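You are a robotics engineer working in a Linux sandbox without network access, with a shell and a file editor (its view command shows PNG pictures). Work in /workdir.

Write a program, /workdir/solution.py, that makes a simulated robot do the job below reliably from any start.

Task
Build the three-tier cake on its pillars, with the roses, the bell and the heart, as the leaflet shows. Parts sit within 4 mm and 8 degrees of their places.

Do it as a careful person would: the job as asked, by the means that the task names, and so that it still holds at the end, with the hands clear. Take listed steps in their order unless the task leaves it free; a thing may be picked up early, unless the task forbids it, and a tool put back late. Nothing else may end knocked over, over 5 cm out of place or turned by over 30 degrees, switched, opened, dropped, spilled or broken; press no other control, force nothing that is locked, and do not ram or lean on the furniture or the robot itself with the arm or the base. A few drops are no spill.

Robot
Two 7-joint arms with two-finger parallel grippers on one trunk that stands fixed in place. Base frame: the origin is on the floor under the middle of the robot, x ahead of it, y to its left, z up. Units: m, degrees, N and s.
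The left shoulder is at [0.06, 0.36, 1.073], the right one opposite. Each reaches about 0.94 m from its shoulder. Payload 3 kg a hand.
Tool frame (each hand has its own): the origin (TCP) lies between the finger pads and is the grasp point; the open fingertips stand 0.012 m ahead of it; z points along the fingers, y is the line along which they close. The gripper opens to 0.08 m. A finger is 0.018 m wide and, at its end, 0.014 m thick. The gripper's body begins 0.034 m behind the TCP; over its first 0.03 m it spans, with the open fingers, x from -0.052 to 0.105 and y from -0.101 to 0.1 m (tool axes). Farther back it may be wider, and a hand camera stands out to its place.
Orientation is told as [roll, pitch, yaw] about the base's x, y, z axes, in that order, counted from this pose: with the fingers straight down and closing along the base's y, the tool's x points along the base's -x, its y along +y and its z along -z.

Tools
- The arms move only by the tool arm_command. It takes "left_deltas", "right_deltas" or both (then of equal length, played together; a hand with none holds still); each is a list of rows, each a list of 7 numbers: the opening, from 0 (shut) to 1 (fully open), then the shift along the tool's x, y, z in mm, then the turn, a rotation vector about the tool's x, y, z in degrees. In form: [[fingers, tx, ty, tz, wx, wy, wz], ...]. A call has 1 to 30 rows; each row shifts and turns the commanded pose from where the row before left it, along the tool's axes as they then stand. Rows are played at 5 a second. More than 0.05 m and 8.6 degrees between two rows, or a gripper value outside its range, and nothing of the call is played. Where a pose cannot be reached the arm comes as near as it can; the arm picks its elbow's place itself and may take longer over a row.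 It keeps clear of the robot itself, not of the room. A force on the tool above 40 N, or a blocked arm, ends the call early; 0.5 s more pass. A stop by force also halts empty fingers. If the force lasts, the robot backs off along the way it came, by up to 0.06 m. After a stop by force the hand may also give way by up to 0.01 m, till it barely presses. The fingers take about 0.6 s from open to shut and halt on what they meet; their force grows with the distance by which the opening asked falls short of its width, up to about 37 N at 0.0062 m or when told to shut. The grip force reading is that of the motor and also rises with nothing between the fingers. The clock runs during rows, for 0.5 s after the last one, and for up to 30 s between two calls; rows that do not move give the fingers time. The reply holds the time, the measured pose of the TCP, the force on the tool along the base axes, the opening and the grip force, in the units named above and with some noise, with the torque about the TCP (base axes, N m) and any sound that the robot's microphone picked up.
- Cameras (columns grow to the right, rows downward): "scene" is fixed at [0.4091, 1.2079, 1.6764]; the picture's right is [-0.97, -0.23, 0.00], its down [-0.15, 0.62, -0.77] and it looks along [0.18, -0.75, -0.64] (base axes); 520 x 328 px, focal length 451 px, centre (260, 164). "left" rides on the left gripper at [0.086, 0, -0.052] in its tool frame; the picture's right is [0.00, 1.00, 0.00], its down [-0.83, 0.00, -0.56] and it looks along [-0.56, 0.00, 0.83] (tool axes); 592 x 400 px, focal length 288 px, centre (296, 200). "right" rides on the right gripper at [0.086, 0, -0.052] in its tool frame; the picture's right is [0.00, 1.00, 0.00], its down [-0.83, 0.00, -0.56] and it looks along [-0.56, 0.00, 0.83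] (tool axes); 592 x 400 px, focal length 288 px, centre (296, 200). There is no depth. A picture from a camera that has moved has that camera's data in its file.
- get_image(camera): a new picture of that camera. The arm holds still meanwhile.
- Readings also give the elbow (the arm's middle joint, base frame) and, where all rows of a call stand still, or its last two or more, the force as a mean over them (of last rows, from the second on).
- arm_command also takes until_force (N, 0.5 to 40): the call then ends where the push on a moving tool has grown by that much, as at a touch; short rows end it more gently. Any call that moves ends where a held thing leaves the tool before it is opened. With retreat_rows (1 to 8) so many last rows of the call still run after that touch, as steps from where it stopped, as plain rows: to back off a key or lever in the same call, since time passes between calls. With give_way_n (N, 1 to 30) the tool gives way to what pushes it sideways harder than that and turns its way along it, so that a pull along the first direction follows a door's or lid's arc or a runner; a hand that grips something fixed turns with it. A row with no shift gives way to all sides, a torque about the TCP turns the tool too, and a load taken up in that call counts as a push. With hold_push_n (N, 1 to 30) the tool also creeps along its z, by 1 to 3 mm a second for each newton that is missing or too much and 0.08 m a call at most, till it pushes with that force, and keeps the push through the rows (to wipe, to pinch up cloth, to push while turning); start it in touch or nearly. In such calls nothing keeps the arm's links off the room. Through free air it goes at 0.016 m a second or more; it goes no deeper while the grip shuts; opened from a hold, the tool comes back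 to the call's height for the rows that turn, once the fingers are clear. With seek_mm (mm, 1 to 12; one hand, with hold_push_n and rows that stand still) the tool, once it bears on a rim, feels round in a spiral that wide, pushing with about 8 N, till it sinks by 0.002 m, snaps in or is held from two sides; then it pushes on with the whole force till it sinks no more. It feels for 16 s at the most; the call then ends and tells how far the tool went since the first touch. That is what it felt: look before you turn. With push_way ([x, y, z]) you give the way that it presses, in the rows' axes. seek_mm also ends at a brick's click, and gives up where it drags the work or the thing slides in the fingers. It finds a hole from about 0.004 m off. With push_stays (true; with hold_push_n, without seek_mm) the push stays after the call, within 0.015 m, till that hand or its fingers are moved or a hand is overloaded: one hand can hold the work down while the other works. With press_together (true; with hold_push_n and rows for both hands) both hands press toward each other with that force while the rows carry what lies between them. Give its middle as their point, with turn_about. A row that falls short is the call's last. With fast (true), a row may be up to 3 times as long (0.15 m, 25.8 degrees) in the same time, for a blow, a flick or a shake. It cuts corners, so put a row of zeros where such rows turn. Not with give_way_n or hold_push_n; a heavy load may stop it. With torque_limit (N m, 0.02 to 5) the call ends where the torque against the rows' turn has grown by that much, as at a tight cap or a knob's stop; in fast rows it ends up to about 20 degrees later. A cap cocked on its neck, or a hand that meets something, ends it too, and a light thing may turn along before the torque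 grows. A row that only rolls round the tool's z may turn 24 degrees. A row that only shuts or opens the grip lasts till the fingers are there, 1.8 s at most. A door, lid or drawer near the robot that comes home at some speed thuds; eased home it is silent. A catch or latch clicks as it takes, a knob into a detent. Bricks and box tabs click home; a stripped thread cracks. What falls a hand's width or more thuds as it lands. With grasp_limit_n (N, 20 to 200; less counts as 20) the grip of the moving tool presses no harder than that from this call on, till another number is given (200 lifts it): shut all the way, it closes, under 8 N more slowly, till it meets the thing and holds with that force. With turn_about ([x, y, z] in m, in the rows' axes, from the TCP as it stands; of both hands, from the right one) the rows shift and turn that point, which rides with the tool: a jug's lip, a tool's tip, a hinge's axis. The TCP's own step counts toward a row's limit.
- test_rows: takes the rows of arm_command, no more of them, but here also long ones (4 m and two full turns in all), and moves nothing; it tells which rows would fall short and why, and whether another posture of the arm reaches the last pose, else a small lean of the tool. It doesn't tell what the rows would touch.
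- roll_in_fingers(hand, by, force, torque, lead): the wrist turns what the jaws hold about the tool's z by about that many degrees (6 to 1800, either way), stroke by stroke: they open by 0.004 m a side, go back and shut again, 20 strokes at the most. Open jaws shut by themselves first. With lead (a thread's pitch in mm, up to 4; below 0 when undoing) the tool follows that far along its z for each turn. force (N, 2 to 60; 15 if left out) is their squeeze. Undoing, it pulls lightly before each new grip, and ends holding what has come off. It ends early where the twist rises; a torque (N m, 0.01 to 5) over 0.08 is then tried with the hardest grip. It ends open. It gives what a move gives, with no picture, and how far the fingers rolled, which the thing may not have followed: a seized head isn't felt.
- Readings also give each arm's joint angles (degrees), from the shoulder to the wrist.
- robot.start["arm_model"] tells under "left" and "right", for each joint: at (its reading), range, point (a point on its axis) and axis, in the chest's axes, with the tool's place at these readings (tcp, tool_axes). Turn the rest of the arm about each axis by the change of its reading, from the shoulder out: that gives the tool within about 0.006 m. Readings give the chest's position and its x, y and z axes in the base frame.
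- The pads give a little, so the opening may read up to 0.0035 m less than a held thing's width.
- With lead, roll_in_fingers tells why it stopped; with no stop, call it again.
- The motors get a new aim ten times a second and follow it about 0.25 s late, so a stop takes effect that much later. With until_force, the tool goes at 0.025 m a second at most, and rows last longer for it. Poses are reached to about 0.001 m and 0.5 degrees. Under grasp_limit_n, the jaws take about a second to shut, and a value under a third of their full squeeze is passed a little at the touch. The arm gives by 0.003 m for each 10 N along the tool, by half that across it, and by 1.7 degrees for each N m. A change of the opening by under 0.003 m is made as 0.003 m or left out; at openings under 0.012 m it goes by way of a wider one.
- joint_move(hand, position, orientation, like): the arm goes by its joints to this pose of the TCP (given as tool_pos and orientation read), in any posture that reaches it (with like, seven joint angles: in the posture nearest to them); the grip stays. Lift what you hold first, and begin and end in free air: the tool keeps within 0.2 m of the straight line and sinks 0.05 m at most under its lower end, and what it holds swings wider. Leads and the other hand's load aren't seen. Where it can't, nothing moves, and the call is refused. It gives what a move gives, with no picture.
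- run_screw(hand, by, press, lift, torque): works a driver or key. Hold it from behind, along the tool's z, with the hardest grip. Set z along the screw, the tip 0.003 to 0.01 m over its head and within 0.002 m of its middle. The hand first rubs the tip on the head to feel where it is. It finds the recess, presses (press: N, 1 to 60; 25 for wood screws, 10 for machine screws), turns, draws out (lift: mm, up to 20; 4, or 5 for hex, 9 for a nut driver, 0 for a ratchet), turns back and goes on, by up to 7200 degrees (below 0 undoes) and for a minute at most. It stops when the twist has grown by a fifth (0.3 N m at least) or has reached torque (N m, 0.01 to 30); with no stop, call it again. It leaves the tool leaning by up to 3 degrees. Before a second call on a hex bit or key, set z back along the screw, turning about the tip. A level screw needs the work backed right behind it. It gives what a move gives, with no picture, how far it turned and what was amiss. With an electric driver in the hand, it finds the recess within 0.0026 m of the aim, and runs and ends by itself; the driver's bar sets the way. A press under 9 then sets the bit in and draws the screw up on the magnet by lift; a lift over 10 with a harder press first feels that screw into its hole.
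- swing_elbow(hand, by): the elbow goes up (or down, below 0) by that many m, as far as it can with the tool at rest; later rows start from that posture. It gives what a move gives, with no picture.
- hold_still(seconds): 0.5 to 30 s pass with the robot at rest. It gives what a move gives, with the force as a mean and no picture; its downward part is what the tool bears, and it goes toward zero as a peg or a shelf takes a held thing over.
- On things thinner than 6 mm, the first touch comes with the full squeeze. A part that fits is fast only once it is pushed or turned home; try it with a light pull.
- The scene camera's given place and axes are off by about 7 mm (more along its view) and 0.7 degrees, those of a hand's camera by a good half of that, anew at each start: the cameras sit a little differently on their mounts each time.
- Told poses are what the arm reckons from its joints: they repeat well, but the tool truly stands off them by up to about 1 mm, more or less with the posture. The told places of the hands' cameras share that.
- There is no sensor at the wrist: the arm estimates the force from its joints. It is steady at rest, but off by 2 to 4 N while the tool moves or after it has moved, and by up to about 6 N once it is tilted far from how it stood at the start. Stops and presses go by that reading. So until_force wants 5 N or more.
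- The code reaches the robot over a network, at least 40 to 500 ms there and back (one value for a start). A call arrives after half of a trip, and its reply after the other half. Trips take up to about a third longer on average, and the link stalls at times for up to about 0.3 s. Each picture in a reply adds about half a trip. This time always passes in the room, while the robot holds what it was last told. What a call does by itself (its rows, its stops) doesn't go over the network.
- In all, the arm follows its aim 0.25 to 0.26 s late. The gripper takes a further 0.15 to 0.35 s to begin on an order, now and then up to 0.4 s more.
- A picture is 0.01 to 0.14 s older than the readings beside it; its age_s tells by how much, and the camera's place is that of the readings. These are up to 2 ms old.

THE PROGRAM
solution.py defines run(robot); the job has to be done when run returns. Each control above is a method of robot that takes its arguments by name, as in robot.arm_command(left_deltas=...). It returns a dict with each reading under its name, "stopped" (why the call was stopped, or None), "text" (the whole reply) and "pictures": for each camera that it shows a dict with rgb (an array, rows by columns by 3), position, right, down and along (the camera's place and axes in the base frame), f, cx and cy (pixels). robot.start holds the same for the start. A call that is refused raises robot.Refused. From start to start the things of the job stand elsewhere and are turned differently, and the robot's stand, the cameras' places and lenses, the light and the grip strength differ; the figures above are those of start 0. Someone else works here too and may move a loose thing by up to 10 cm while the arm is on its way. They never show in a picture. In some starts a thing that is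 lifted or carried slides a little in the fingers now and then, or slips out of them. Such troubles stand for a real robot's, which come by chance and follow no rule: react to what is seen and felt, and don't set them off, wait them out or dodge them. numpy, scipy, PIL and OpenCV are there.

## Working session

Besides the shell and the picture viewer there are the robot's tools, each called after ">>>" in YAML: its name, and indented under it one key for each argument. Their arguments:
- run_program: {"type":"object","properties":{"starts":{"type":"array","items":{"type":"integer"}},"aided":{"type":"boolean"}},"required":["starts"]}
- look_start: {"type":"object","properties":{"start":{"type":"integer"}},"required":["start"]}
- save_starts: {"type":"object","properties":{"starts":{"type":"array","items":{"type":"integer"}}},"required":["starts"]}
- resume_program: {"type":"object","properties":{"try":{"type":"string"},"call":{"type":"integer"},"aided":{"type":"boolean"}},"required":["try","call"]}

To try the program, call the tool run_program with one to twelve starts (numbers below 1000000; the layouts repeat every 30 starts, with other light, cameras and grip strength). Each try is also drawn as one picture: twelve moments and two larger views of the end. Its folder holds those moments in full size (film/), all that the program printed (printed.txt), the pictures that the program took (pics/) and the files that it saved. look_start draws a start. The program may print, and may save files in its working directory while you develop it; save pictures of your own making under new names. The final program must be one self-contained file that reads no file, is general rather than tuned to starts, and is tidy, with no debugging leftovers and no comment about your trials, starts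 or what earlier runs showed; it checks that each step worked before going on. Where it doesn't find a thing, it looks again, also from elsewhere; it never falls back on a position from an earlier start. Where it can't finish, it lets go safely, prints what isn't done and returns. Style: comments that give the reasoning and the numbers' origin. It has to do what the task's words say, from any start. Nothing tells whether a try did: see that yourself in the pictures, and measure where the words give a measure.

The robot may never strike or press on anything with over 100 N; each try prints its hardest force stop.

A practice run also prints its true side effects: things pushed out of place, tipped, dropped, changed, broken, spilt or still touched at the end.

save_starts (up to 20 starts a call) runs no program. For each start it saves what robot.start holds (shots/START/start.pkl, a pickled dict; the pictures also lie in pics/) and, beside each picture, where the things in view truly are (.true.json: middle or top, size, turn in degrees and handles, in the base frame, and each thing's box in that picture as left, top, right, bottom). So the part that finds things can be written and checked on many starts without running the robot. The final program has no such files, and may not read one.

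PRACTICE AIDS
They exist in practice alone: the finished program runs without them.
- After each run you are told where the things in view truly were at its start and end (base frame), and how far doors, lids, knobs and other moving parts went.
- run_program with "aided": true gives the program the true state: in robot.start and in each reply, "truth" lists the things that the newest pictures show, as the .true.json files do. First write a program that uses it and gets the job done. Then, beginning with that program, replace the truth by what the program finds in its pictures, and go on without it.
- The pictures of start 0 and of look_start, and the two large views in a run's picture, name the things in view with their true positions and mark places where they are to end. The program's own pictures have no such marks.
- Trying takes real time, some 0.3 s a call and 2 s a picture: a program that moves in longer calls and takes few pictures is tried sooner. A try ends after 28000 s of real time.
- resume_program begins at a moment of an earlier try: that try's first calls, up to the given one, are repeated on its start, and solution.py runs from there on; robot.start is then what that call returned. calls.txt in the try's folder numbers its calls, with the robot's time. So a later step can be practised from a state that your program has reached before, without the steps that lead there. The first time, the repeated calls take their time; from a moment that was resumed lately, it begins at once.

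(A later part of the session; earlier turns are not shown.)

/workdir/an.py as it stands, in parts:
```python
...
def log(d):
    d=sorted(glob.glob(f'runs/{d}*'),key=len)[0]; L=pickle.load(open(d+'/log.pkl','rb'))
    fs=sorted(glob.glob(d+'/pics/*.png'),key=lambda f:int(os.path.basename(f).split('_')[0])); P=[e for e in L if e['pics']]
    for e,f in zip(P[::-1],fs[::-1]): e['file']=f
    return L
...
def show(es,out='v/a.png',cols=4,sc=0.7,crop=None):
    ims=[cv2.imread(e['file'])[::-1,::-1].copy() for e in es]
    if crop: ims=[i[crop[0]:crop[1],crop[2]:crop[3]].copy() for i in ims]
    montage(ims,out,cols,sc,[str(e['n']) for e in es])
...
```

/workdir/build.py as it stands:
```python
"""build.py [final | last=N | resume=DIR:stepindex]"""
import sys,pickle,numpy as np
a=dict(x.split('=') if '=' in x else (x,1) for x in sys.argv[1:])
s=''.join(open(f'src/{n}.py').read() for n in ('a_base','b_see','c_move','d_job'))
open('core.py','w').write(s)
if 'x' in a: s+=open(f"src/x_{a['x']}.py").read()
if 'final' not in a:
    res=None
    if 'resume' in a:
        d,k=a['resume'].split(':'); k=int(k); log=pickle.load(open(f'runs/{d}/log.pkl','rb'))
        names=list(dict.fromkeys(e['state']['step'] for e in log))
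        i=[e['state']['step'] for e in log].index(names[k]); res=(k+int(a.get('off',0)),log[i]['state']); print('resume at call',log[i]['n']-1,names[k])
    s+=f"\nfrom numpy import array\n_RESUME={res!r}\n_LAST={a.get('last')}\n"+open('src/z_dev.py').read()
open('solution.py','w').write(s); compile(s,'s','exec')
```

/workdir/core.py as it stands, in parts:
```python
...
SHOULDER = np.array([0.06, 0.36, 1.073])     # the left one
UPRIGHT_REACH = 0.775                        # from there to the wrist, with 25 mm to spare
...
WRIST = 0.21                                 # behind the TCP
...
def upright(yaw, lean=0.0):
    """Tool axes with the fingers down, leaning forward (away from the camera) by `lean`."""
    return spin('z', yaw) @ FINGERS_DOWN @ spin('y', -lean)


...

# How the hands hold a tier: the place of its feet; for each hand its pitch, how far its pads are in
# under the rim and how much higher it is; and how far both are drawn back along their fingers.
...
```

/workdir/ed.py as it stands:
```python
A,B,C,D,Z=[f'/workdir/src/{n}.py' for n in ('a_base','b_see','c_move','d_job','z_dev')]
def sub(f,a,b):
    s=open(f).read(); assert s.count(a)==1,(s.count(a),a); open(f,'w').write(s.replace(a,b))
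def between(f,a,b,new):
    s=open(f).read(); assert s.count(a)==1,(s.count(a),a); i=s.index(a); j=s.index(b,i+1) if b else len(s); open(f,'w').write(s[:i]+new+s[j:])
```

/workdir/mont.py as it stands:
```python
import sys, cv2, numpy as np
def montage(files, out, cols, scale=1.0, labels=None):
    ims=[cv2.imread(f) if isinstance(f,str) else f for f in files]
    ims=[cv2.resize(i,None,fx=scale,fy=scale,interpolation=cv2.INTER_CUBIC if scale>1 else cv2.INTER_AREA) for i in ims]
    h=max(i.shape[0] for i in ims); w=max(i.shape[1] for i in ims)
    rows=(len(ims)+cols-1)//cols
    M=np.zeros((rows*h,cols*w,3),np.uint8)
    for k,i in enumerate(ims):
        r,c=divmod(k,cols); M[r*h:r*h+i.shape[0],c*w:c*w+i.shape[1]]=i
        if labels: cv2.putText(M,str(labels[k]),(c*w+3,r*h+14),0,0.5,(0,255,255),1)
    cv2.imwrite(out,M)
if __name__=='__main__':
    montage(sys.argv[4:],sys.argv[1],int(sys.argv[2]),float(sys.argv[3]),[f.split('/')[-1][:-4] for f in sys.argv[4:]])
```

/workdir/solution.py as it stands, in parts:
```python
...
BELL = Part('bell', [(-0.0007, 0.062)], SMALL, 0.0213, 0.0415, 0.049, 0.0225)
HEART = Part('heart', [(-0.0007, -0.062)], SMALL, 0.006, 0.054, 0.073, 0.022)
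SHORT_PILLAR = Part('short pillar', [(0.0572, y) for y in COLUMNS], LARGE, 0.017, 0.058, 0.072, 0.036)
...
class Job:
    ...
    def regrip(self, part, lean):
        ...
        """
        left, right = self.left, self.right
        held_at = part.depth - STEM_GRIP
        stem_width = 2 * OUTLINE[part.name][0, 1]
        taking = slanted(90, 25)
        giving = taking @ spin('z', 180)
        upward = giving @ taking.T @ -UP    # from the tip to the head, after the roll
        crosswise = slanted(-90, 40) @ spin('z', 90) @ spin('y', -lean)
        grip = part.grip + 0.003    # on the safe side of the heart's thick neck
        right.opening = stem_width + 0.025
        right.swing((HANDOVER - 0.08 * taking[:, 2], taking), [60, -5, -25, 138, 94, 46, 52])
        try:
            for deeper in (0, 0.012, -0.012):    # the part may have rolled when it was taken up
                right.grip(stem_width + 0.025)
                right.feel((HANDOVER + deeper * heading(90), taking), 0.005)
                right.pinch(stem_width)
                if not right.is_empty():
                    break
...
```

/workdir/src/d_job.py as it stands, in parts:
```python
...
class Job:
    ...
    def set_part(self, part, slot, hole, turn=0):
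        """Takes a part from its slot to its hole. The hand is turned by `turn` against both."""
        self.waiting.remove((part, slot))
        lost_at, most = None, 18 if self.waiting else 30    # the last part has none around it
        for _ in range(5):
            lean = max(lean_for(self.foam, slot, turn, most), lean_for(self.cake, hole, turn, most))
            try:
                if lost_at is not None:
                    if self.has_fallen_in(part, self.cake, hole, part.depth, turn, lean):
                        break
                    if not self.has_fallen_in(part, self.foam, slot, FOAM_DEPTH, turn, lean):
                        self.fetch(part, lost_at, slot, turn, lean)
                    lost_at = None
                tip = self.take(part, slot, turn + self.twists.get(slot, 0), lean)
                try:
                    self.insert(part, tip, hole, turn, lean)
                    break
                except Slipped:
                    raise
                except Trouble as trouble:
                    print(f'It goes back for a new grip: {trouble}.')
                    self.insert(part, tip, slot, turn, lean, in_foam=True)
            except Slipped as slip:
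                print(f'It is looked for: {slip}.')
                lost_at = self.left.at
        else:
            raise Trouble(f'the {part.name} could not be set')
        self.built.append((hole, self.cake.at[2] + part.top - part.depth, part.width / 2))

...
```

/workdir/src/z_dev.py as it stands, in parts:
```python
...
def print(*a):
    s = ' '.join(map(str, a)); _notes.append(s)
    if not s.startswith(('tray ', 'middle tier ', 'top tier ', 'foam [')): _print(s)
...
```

>>> resume_program:
  try: "050_start84"
  call: 485

```text
start 84: the program ran to its end; ended at 979 s after 85 calls; force stops 0; side effects: none; picture: runs/058_start84/film.png
truly, at the start (base frame, m): bottom cake tier middle [0.743, 0.218, 0.773], turned -91.0 degrees; middle cake tier middle [0.672, 0.57, 0.794], turned -69.0 degrees; top cake tier middle [0.834, 0.525, 0.792], turned -69.0 degrees; large sugar rose middle [0.578, -0.028, 0.766], turned -84.0 degrees; small sugar rose middle [0.635, -0.021, 0.764], turned -84.0 degrees; short pillar middle [0.75, -0.008, 0.78], turned -84.0 degrees; long pillar middle [0.81, -0.002, 0.789], turned -84.0 degrees; large sugar rose middle [0.585, -0.09, 0.766], turned -84.0 degrees; small sugar rose middle [0.642, -0.083, 0.764], turned -84.0 degrees; short pillar middle [0.757, -0.07, 0.78], turned -84.0 degrees; long pillar middle [0.817, -0.063, 0.789], turned -84.0 degrees; large sugar rose middle [0.592, -0.152, 0.766], turned -84.0 degrees; small sugar rose middle [0.649, -0.145, 0.764], turned -84.0 degrees; short pillar middle [0.764, -0.132, 0.78], turned -84.0 degrees; long pillar middle [0.824, -0.125, 0.789], turned -84.0 degrees; large sugar rose middle [0.599, -0.213, 0.766], turned -84.0 degrees
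truly, at the end (base frame, m): bottom cake tier middle [0.743, 0.218, 0.773], turned -91.0 degrees; middle cake tier middle [0.742, 0.219, 0.868], turned -92.0 degrees; top cake tier middle [0.743, 0.219, 0.949], turned -91.0 degrees; long pillar middle [0.779, 0.253, 0.802], turned -91.0 degrees; large sugar rose middle [0.745, 0.29, 0.806], turned -90.0 degrees; small sugar rose middle [0.743, 0.267, 0.893], turned -92.0 degrees; short pillar middle [0.719, 0.244, 0.895], turned -92.0 degrees; short pillar middle [0.718, 0.196, 0.895], turned -91.0 degrees; long pillar middle [0.707, 0.255, 0.802], turned -92.0 degrees; large sugar rose middle [0.671, 0.219, 0.806], turned -91.0 degrees; small sugar rose middle [0.694, 0.22, 0.893], turned -92.0 degrees; short pillar middle [0.766, 0.242, 0.895], turned -92.0 degrees; long pillar middle [0.705, 0.183, 0.802], turned -91.0 degrees; heart topper middle [0.743, 0.219, 0.982], turned -91.0 degrees; cake leaflet middle [1.029, 0.071, 0.873], turned -80.0 degrees; tier tray middle [0.575, 0.443, 0.754], turned -140.0 degrees
It is looked for: the heart is not in its slot.
  43 ['shut_on', 'has_fallen_in'] heart stopped in row 4 (left hand): the held thing left the tool; the comman [3. 2. 1.]
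The cake is built.
calls 85
```

```bash
cd /workdir && python3 - <<'E'
from an import *
import sys,core; sys.modules['solution']=core
L=log('058_start84')
for e in L:
    if e['call']!='get_image': print(e['n'],e['stack'][:3],np.round(e['left_tool_pos'],3),np.round(e['left_orientation']),np.round(e['left_force']),(e.get('stopped') or '')[:50])
show([e for e in L if e['pics']],cols=3)
E
diff -r src src_050 | grep -v "^Only" | head -150
```

```text
1 ['move', 'travel', 'locate'] [ 0.521 -0.096  0.908] [ 0. -0.  8.] [ 0. -0. -0.] 
3 ['move', 'grasp', 'take'] [ 0.59  -0.149  0.868] [ -0. -30. -82.] [ 2.  1. -0.] 
5 ['move', 'shut_on', 'grasp'] [ 0.588 -0.151  0.836] [ -0. -30. -82.] [ 2.  1. -1.] 
6 ['feel', 'shut_on', 'grasp'] [ 0.589 -0.149  0.797] [  0. -30. -82.] [2. 1. 0.] 
7 ['pinch', 'shut_on', 'grasp'] [ 0.589 -0.149  0.797] [  0. -30. -82.] [2. 1. 2.] 
8 ['grip', 'pinch', 'shut_on'] [ 0.589 -0.149  0.797] [  0. -30. -82.] [2. 1. 2.] 
9 ['grip', 'let_go', 'take'] [ 0.589 -0.149  0.796] [  0. -30. -82.] [ 3.  1. -1.] 
10 ['move', 'shift', 'let_go'] [ 0.589 -0.149  0.845] [  0. -30. -82.] [ 2.  0. -1.] 
11 ['move', 'travel', 'locate'] [ 0.522 -0.096  0.908] [ 0. -0.  8.] [ 2. -0. -0.] 
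13 ['move', 'grasp', 'take'] [ 0.589 -0.149  0.869] [  0. -30. -83.] [ 3.  0. -0.] 
15 ['move', 'shut_on', 'grasp'] [ 0.59  -0.15   0.836] [  0. -30. -82.] [3. 1. 0.] 
16 ['feel', 'shut_on', 'grasp'] [ 0.589 -0.15   0.797] [  0. -30. -82.] [2. 1. 1.] 
17 ['move', 'shut_on', 'grasp'] [ 0.589 -0.15   0.797] [  0. -30. -82.] [2. 1. 1.] 
18 ['pinch', 'shut_on', 'grasp'] [ 0.589 -0.149  0.797] [  0. -30. -82.] [2. 1. 1.] 
19 ['grip', 'pinch', 'shut_on'] [ 0.589 -0.149  0.797] [  0. -30. -82.] [2. 1. 1.] 
20 ['grip', 'let_go', 'take'] [ 0.589 -0.149  0.797] [  0. -30. -82.] [2. 1. 1.] 
21 ['move', 'shift', 'let_go'] [ 0.589 -0.149  0.846] [  0. -30. -82.] [ 3.  2. -1.] 
22 ['move', 'travel', 'locate'] [ 0.523 -0.096  0.909] [0. 0. 8.] [ 1.  1. -1.] 
24 ['move', 'grasp', 'take'] [ 0.588 -0.15   0.869] [ -0. -30. -82.] [2. 0. 0.] 
26 ['move', 'shut_on', 'grasp'] [ 0.59  -0.15   0.836] [ -0. -30. -82.] [ 3. -0.  0.] 
27 ['feel', 'shut_on', 'grasp'] [ 0.589 -0.149  0.796] [  0. -30. -82.] [2. 1. 1.] 
28 ['pinch', 'shut_on', 'grasp'] [ 0.589 -0.149  0.797] [  0. -30. -83.] [3. 1. 1.] 
29 ['grip', 'pinch', 'shut_on'] [ 0.589 -0.149  0.797] [  0. -30. -83.] [3. 1. 1.] 
30 ['grip', 'let_go', 'take'] [ 0.589 -0.149  0.797] [  0. -30. -83.] [3. 1. 1.] 
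31 ['move', 'shift', 'let_go'] [ 0.589 -0.149  0.846] [  0. -30. -83.] [ 2. -0. -1.] 
32 ['move', 'travel', 'has_fallen_in'] [0.741 0.22  1.053] [  0. -30. -91.] [ 4. -2. -0.] 
34 ['move', 'shift', 'stands_in'] [0.721 0.22  1.093] [  0. -30. -91.] [ 4.  1. -2.] 
36 ['move', 'shift', 'stands_in'] [0.7   0.22  1.132] [  0. -30. -91.] [ 4.  1. -2.] 
37 ['move', 'travel', 'has_fallen_in'] [ 0.587 -0.149  0.847] [ -0. -30. -83.] [ 4.  1. -1.] 
39 ['move', 'travel', 'has_fallen_in'] [ 0.589 -0.15   0.846] [ -0. -30. -82.] [ 3.  0. -1.] 
40 ['move', 'shut_on', 'has_fallen_in'] [ 0.59  -0.15   0.835] [  0. -30. -82.] [ 4. -0. -0.] 
41 ['feel', 'shut_on', 'has_fallen_in'] [ 0.588 -0.15   0.797] [  0. -30. -82.] [2. 1. 1.] 
42 ['move', 'shut_on', 'has_fallen_in'] [ 0.589 -0.15   0.797] [ -0. -30. -82.] [2. 1. 0.] 
43 ['pinch', 'shut_on', 'has_fallen_in'] [ 0.59  -0.148  0.8  ] [  0. -30. -82.] [3. 2. 1.] stopped in row 4 (left hand): the held thing left 
44 ['grip', 'pinch', 'shut_on'] [ 0.59  -0.148  0.801] [  0. -30. -82.] [3. 1. 3.] 
45 ['grip', 'let_go', 'has_fallen_in'] [ 0.59  -0.148  0.8  ] [  0. -30. -82.] [3. 0. 0.] 
46 ['move', 'shift', 'let_go'] [ 0.59  -0.148  0.849] [  0. -30. -82.] [ 2. -0. -1.] 
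47 ['move', 'travel', 'locate'] [ 0.522 -0.097  0.908] [-0. -0.  8.] [ 0.  1. -0.] 
49 ['move', 'grasp', 'take'] [ 0.589 -0.15   0.869] [ -1. -30. -82.] [2. 1. 0.] 
51 ['move', 'shut_on', 'grasp'] [ 0.589 -0.15   0.836] [  0. -30. -82.] [ 2.  2. -0.] 
52 ['feel', 'shut_on', 'grasp'] [ 0.59  -0.15   0.797] [  0. -30. -83.] [3. 0. 1.] 
53 ['pinch', 'shut_on', 'grasp'] [ 0.59  -0.149  0.796] [ -0. -30. -82.] [3. 1. 0.] 
54 ['grip', 'pinch', 'shut_on'] [ 0.59  -0.149  0.796] [ -0. -30. -82.] [3. 1. 0.] 
55 ['grip', 'let_go', 'take'] [ 0.59  -0.149  0.796] [ -0. -30. -82.] [3. 1. 0.] 
56 ['move', 'shift', 'let_go'] [ 0.59  -0.149  0.846] [ -0. -30. -82.] [ 2. -0. -2.] 
57 ['move', 'travel', 'locate'] [ 0.522 -0.097  0.908] [0. 0. 8.] [ 1.  1. -1.] 
59 ['move', 'grasp', 'take'] [ 0.588 -0.15   0.869] [  0. -30. -83.] [ 2.  2. -1.] 
61 ['move', 'shut_on', 'grasp'] [ 0.589 -0.151  0.837] [ -0. -30. -82.] [2. 1. 1.] 
62 ['feel', 'shut_on', 'grasp'] [ 0.59  -0.15   0.796] [  0. -30. -82.] [ 3. -0.  1.] 
63 ['move', 'shut_on', 'grasp'] [ 0.589 -0.149  0.796] [  0. -30. -82.] [ 4. -1.  0.] 
64 ['pinch', 'shut_on', 'grasp'] [ 0.589 -0.149  0.796] [  0. -30. -82.] [ 3. -1.  0.] 
65 ['grip', 'pinch', 'shut_on'] [ 0.589 -0.149  0.796] [  0. -30. -82.] [ 3. -1.  0.] 
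66 ['grip', 'let_go', 'take'] [ 0.589 -0.149  0.797] [  0. -30. -82.] [ 3. -1.  0.] 
67 ['move', 'shift', 'let_go'] [ 0.588 -0.15   0.846] [  0. -30. -82.] [ 4. -1.  1.] 
68 ['move', 'travel', 'locate'] [ 0.522 -0.097  0.908] [-0.  0.  8.] [ 1.  0. -0.] 
70 ['move', 'grasp', 'take'] [ 0.59  -0.149  0.869] [ -0. -30. -82.] [ 2.  1. -0.] 
72 ['move', 'shut_on', 'grasp'] [ 0.589 -0.15   0.836] [  0. -30. -82.] [ 4.  1. -1.] 
73 ['feel', 'shut_on', 'grasp'] [ 0.589 -0.15   0.797] [  0. -30. -82.] [ 4. -0.  0.] 
74 ['pinch', 'shut_on', 'grasp'] [ 0.59  -0.148  0.8  ] [  0. -30. -82.] [2. 4. 4.] 
75 ['grip', 'pinch', 'shut_on'] [ 0.589 -0.148  0.8  ] [  0. -30. -82.] [0. 6. 7.] 
76 ['take', 'set_part', 'g'] [ 0.588 -0.15   0.848] [  0. -30. -82.] [ 3.  0. -2.] 
78 ['move', 'travel', 'insert'] [0.741 0.221 1.064] [ -0. -30. -91.] [ 2. -0. -0.] 
80 ['move', 'insert', 'set_part'] [0.742 0.221 1.064] [  0. -30. -91.] [ 2.  0. -1.] 
81 ['move', 'settle', 'enter'] [0.743 0.22  1.037] [ -0. -30. -91.] [2. 1. 0.] 
82 ['enter', 'insert', 'set_part'] [0.744 0.221 1.013] [ -0. -30. -91.] [ 2. -0.  0.] 
83 ['grip', 'let_go', 'insert'] [0.743 0.221 1.013] [  0. -30. -91.] [ 2. -0. -0.] 
84 ['move', 'shift', 'let_go'] [0.743 0.222 1.062] [  0. -30. -91.] [ 3. -0. -0.] 
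diff -r src/a_base.py src_050/a_base.py
27,28c27,28
< SHOULDER = np.array([0.06, 0.36, 1.073])     # the left one
< UPRIGHT_REACH = 0.775                        # from there to the wrist, with 25 mm to spare
---
> SHOULDER = {'left': np.array([0.06, 0.36]), 'right': np.array([0.06, -0.36])}
> UPRIGHT_REACH = 0.775                        # from a shoulder with the fingers down, 25 mm to spare
diff -r src/c_move.py src_050/c_move.py
113c113
<     return np.linalg.norm(points[..., :2] - SHOULDER[:2], axis=-1)
---
>     return np.linalg.norm(points[..., :2] - SHOULDER['left'], axis=-1)
118c118,119
<     return at_height(SHOULDER + (point - SHOULDER) * min(1, UPRIGHT_REACH / reach(point)), point[2])
---
>     return at_height(SHOULDER['left'] + (point[:2] - SHOULDER['left']) * min(1, UPRIGHT_REACH / reach(point)),
>                      point[2])
121,127c122,124
< def lean_for(bed, hole, turn, most=18):
<     """The least lean that keeps the wrist in reach while the hand, turned by `turn` against the cake or
<     the foam, carries a part 0.13 m over a hole. Beyond 18 degrees the camera comes down among the parts."""
<     for lean in range(most):
<         if np.linalg.norm(bed(*hole, 0.13) - WRIST * upright(bed.yaw + turn, lean)[:, 2] - SHOULDER) < UPRIGHT_REACH:
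<             return lean
<     return most
---
> def lean_for(*points):
>     """The lean that draws the wrist in far enough to reach the points."""
>     return float(np.clip(np.degrees((max(map(reach, points)) - UPRIGHT_REACH) / WRIST), 0, 18))
170,171c167,168
<     def play(self, holds):
<         """Plays one row for each hold. A tier that is set down ends a call early; then the rest follows."""
---
>     def play(self, steps):
>         """Plays one row for each pair of poses. A tier that is set down ends a call early."""
173d169
<             steps = [self.poses(hold) for hold in holds]
179,185c175
<             arrived = all(hand.is_at(pose) for hand, pose in zip(self.hands, steps[-1]))
<             if arrived and not reply['stopped']:
<                 self.aims, self.hold = steps[-1], holds[-1]
<                 return
<             row = np.argmin([np.linalg.norm(pair[0][0] - self.hands[0].at) for pair in steps])
<             holds = holds[row if reply['stopped'] else max(row - 2, 0):]    # or else a row was out of reach
<             self.aims, self.hold = [(hand.at, hand.axes) for hand in self.hands], holds[0]
---
>             self.aims = [(hand.at, hand.axes) for hand in self.hands] if reply['stopped'] else steps[-1]
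188c178,179
<         if not arrived:
---
>             steps = steps[np.argmin([np.linalg.norm(pair[0][0] - self.aims[0][0]) for pair in steps]):]
>         if not all(hand.is_at(pose) for hand, pose in zip(self.hands, steps[-1])):
200c191,192
<             self.play([Hold(*(a + share * np.subtract(b, a) for a, b in zip(start, goal))) for share in shares])
---
>             self.play([self.poses(Hold(*(a + share * np.subtract(b, a) for a, b in zip(start, goal))))
>                        for share in shares])
282c274
<         far = abs(centre + turn * plane(LONG_PILLAR.slots[-1]) - plane(SHOULDER))
---
>         far = abs(centre + turn * plane(LONG_PILLAR.slots[-1]) - plane(SHOULDER['left']))
diff -r src/d_job.py src_050/d_job.py
158c158
<             held = self.grasp(LARGE_ROSE, slot, 0, lean_for(start, slot, 0))
---
>             held = self.grasp(LARGE_ROSE, slot, 0, lean_for(start(*slot)))
186,188c186
<                 # Rising by 3 mm on the way, the fingers ease the foam's front over the table's edge.
<                 rises = np.linspace(0, 0.003, len(way))
<                 left.slide([(place(*behind) + rise * UP, upright(place.yaw)) for place, rise in zip(way, rises)], 0.005)
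---
>                 left.slide([(place(*behind), upright(place.yaw)) for place in way], 0.005)
324a323
>         lean, lost_at = lean_for(self.foam(*slot), self.cake(*hole)), None
326d324
<         lost_at, most = None, 18 if self.waiting else 30    # the last part has none around it
328d325
<             lean = max(lean_for(self.foam, slot, turn, most), lean_for(self.cake, hole, turn, most))
367d363
<         # Turned to the left it gains little by leaning, so for a hole far away it stays straight.
369,370c365
<             too_far = turn > 0 and lean_for(self.cake, hole, turn) > 12
<             self.set_part(SHORT_PILLAR, SHORT_PILLAR.slots[index], hole, 0 if too_far else turn)
---
>             self.set_part(SHORT_PILLAR, SHORT_PILLAR.slots[index], hole, turn)
683,684c678,679
<     def abandon(self, cradle, feet, height):
<         """Carries a tier that still lies on the fingers back to its riser, and draws them out."""
---
>     def abandon(self, cradle, feet):
>         """Stands a tier that still lies on the fingers back on its riser, and draws them out."""
688,690c683,684
<                 if cradle.hold.at[2] < height - 0.005:
<                     cradle.go(0.004, at=at_height(cradle.hold.at, height), rise=(0, 0))
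<                 cradle.go(0.012, at=at_height(feet.at, height), yaw=feet.yaw)
---
>                 cradle.go(0.004, at=cradle.hold.at + 0.03 * UP, rise=(0, 0))
>                 cradle.go(0.012, at=at_height(feet.at, cradle.hold.at[2]), yaw=feet.yaw)
736d729
<         high = seat(z=PEG + 0.03)
738a732
>             high = seat(z=PEG + 0.03)
743c737
<             self.abandon(cradle, feet, high[2])
---
>             self.abandon(cradle, feet)
760c754
<         turn = min(65, 66 - self.cake.yaw)    # the right wrist's stop lets it point 66 degrees to the left
---
>         turn = min(65, 66 - self.cake.yaw)
diff -r src/z_dev.py src_050/z_dev.py
50,51d49
<         for k, p in ((2, BELL), (3, LARGE_ROSE), (4, LONG_PILLAR), (6, SMALL_ROSE), (7, SHORT_PILLAR)):
<             if _RESUME[0] > k: s.waiting = [w for w in s.waiting if w[0] is not p]
```

```bash
cd /workdir && python3 - <<'E'
from ed import *
between(C,"def lean_for(","# How the hands hold a tier",'''def lean_for(bed, hole, turn):
    """The least lean that keeps the wrist in reach while the hand, turned by `turn` against the cake or
    the foam, carries a part 0.13 m over a hole. Beyond 18 degrees the camera comes down among the parts."""
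    for lean in range(19):
        if np.linalg.norm(bed(*hole, 0.13) - WRIST * upright(bed.yaw + turn, lean)[:, 2] - SHOULDER) < UPRIGHT_REACH:
            break
    return lean


''')
sub(D,"        lost_at, most = None, 18 if self.waiting else 30    # the last part has none around it\n","        lost_at = None\n")
sub(D,"max(lean_for(self.foam, slot, turn, most), lean_for(self.cake, hole, turn, most))","max(lean_for(self.foam, slot, turn), lean_for(self.cake, hole, turn))")
E
cat > src/x_lean.py <<'E'

def lean_for(bed, hole, turn):
    return 18
E
python3 - <<'E'
from an import *
import sys,core; sys.modules['solution']=core
for d in ['058_start84']+[f'050_start{s}' for s in range(84,96)]:
    L=log(d)
    print(d,[(round(e['left_width']*1000,1),round(e['left_tool_pos'][2],4)) for e in L if e['stack'][:3]==['grip','pinch','shut_on'] and e['loc'].get('part')=='heart'])
E
python3 build.py x=lean resume=050_start84:9 last=1
```

```text
058_start84 [(10.9, 0.7969), (11.1, 0.7967), (11.1, 0.7967), (6.0, 0.8006), (11.1, 0.7964), (11.1, 0.7965), (6.0, 0.8005)]
050_start84 [(6.0, 0.7982)]
050_start85 [(5.9, 0.7988)]
050_start86 [(6.1, 0.7989)]
050_start87 [(6.0, 0.7992)]
050_start88 [(6.1, 0.7989)]
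050_start89 [(5.9, 0.7985)]
050_start90 [(6.1, 0.799)]
050_start91 [(5.9, 0.7998)]
050_start92 [(6.0, 0.7989)]
050_start93 [(6.1, 0.7988)]
050_start94 [(5.9, 0.7992)]
050_start95 [(6.0, 0.7989), (0.0, 0.7996), (0.0, 0.7992), (0.0, 0.7994), (6.0, 0.7995)]
resume at call 485 the heart
```

>>> resume_program:
  try: "050_start84"
  call: 485

```text
start 84: the program ran to its end; ended at 876 s after 28 calls; force stops 0; side effects: none; picture: runs/059_start84/film.png
truly, at the start (base frame, m): bottom cake tier middle [0.743, 0.218, 0.773], turned -91.0 degrees; middle cake tier middle [0.672, 0.57, 0.794], turned -69.0 degrees; top cake tier middle [0.834, 0.525, 0.792], turned -69.0 degrees; large sugar rose middle [0.578, -0.028, 0.766], turned -84.0 degrees; small sugar rose middle [0.635, -0.021, 0.764], turned -84.0 degrees; short pillar middle [0.75, -0.008, 0.78], turned -84.0 degrees; long pillar middle [0.81, -0.002, 0.789], turned -84.0 degrees; large sugar rose middle [0.585, -0.09, 0.766], turned -84.0 degrees; small sugar rose middle [0.642, -0.083, 0.764], turned -84.0 degrees; short pillar middle [0.757, -0.07, 0.78], turned -84.0 degrees; long pillar middle [0.817, -0.063, 0.789], turned -84.0 degrees; large sugar rose middle [0.592, -0.152, 0.766], turned -84.0 degrees; small sugar rose middle [0.649, -0.145, 0.764], turned -84.0 degrees; short pillar middle [0.764, -0.132, 0.78], turned -84.0 degrees; long pillar middle [0.824, -0.125, 0.789], turned -84.0 degrees; large sugar rose middle [0.599, -0.213, 0.766], turned -84.0 degrees
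truly, at the end (base frame, m): bottom cake tier middle [0.743, 0.218, 0.773], turned -91.0 degrees; middle cake tier middle [0.742, 0.219, 0.868], turned -92.0 degrees; top cake tier middle [0.743, 0.219, 0.949], turned -90.0 degrees; long pillar middle [0.779, 0.253, 0.802], turned -91.0 degrees; large sugar rose middle [0.745, 0.29, 0.806], turned -90.0 degrees; small sugar rose middle [0.743, 0.267, 0.893], turned -92.0 degrees; short pillar middle [0.719, 0.244, 0.895], turned -92.0 degrees; short pillar middle [0.718, 0.196, 0.895], turned -91.0 degrees; long pillar middle [0.707, 0.255, 0.802], turned -92.0 degrees; large sugar rose middle [0.671, 0.219, 0.806], turned -91.0 degrees; small sugar rose middle [0.694, 0.22, 0.893], turned -92.0 degrees; short pillar middle [0.766, 0.242, 0.895], turned -92.0 degrees; long pillar middle [0.705, 0.183, 0.802], turned -91.0 degrees; heart topper middle [0.743, 0.219, 0.982], turned -91.0 degrees; cake leaflet middle [1.029, 0.071, 0.873], turned -80.0 degrees; tier tray middle [0.575, 0.443, 0.754], turned -140.0 degrees
  7 ['shut_on', 'grasp'] heart stopped in row 3 (left hand): the held thing left the tool; the comman [ 2.  0. -0.]
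The cake is built.
calls 28
```

```bash
cd /workdir && python3 - <<'E'
from an import *
import sys,core; sys.modules['solution']=core
for d in ['059_start84']+[f'050_start{s}' for s in range(84,96)]:
    L=log(d)
    es=[(i,e) for i,e in enumerate(L) if e['stack'][:3]==['grip','pinch','shut_on'] and e['loc'].get('part')=='heart']
    for i,e in es[:2]:
        print(d,'aim',round(e['state']['foam'][0][2]+0.038,4),[(round(f['left_tool_pos'][2],4),round(f['left_width']*1000,1),round(f['left_force'][2])) for f in L[i-2:i+1]])
E
```

```text
059_start84 aim 0.7967 [(0.7963, 24.1, 0), (0.796, 11.4, 0), (0.7959, 11.1, 0)]
059_start84 aim 0.7967 [(0.7971, 24.1, 1), (0.7989, 7.8, 5), (0.7996, 6.0, 7)]
050_start84 aim 0.7967 [(0.796, 24.1, -1), (0.798, 8.2, 2), (0.7982, 6.0, 4)]
050_start85 aim 0.7983 [(0.798, 23.8, 0), (0.7986, 6.9, 1), (0.7988, 5.9, 1)]
050_start86 aim 0.7986 [(0.7987, 23.7, 0), (0.7989, 7.6, 0), (0.7989, 6.1, -1)]
050_start87 aim 0.7989 [(0.799, 23.7, -1), (0.7992, 7.8, -1), (0.7992, 6.0, 0)]
050_start88 aim 0.7984 [(0.7978, 23.9, 1), (0.7987, 8.0, 2), (0.7989, 6.1, 3)]
050_start89 aim 0.7977 [(0.798, 24.6, 2), (0.7984, 7.0, 4), (0.7985, 5.9, 4)]
050_start90 aim 0.7986 [(0.7986, 24.3, 1), (0.7989, 7.2, 1), (0.799, 6.1, 1)]
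050_start91 aim 0.7986 [(0.7994, 24.0, 1), (0.7996, 7.3, 2), (0.7998, 5.9, 1)]
050_start92 aim 0.7985 [(0.7981, 23.8, 0), (0.7987, 8.0, 0), (0.7989, 6.0, 0)]
050_start93 aim 0.798 [(0.7977, 23.8, 2), (0.7987, 6.8, 1), (0.7988, 6.1, 2)]
050_start94 aim 0.7988 [(0.7993, 23.6, 0), (0.7992, 9.9, 0), (0.7992, 5.9, 0)]
050_start95 aim 0.7993 [(0.7989, 24.2, 0), (0.799, 8.1, 1), (0.7989, 6.0, 1)]
050_start95 aim 0.7993 [(0.7996, 24.4, 1), (0.7996, 7.0, 1), (0.7996, 0.0, 1)]
```

```bash
cd /workdir && python3 - <<'E'
from ed import *
sub(A,"SMALL, 0.006, 0.054, 0.073, 0.022)","SMALL, 0.006, 0.0565, 0.073, 0.022)    # gripped over its thick neck")
sub(D,"        grip = part.grip + 0.003    # on the safe side of the heart's thick neck\n","        grip = part.grip + 0.003    # the right hand's hold is known less exactly than the foam's\n")
E
awk 'length>120' src/[a-d]_*.py; python3 build.py final; cp -r src src_060; wc -l solution.py; grep -n "HEART = " solution.py; grep -n "open(\|pickle\|truth\|_RESUME" solution.py; tail -n 20 solution.py
```

```text
1672 solution.py
86:HEART = Part('heart', [(-0.0007, -0.062)], SMALL, 0.006, 0.0565, 0.073, 0.022)    # gripped over its thick neck
            ('the top tier', self.set_top_tier),
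            ('the heart', lambda: self.set_part(HEART, HEART.slots[0], (0, 0), -90)),
            ('putting the tray back', self.put_tray_back),
            ('putting the foam back', self.put_foam_back),
            ('taking the hand away', self.park),
        ]


def run(robot):
    job = Job(robot)
    steps = job.steps()
    try:
        while steps:
            steps[0][1]()
            steps.pop(0)
        print('The cake is built.')
    except Exception as trouble:    # whatever it was, the hands have to end safe
        print(f'Stopped: {trouble}. Not done: ' + ', '.join(name for name, _ in steps))
        with suppress(Trouble, robot.Refused):
            job.give_up()
```

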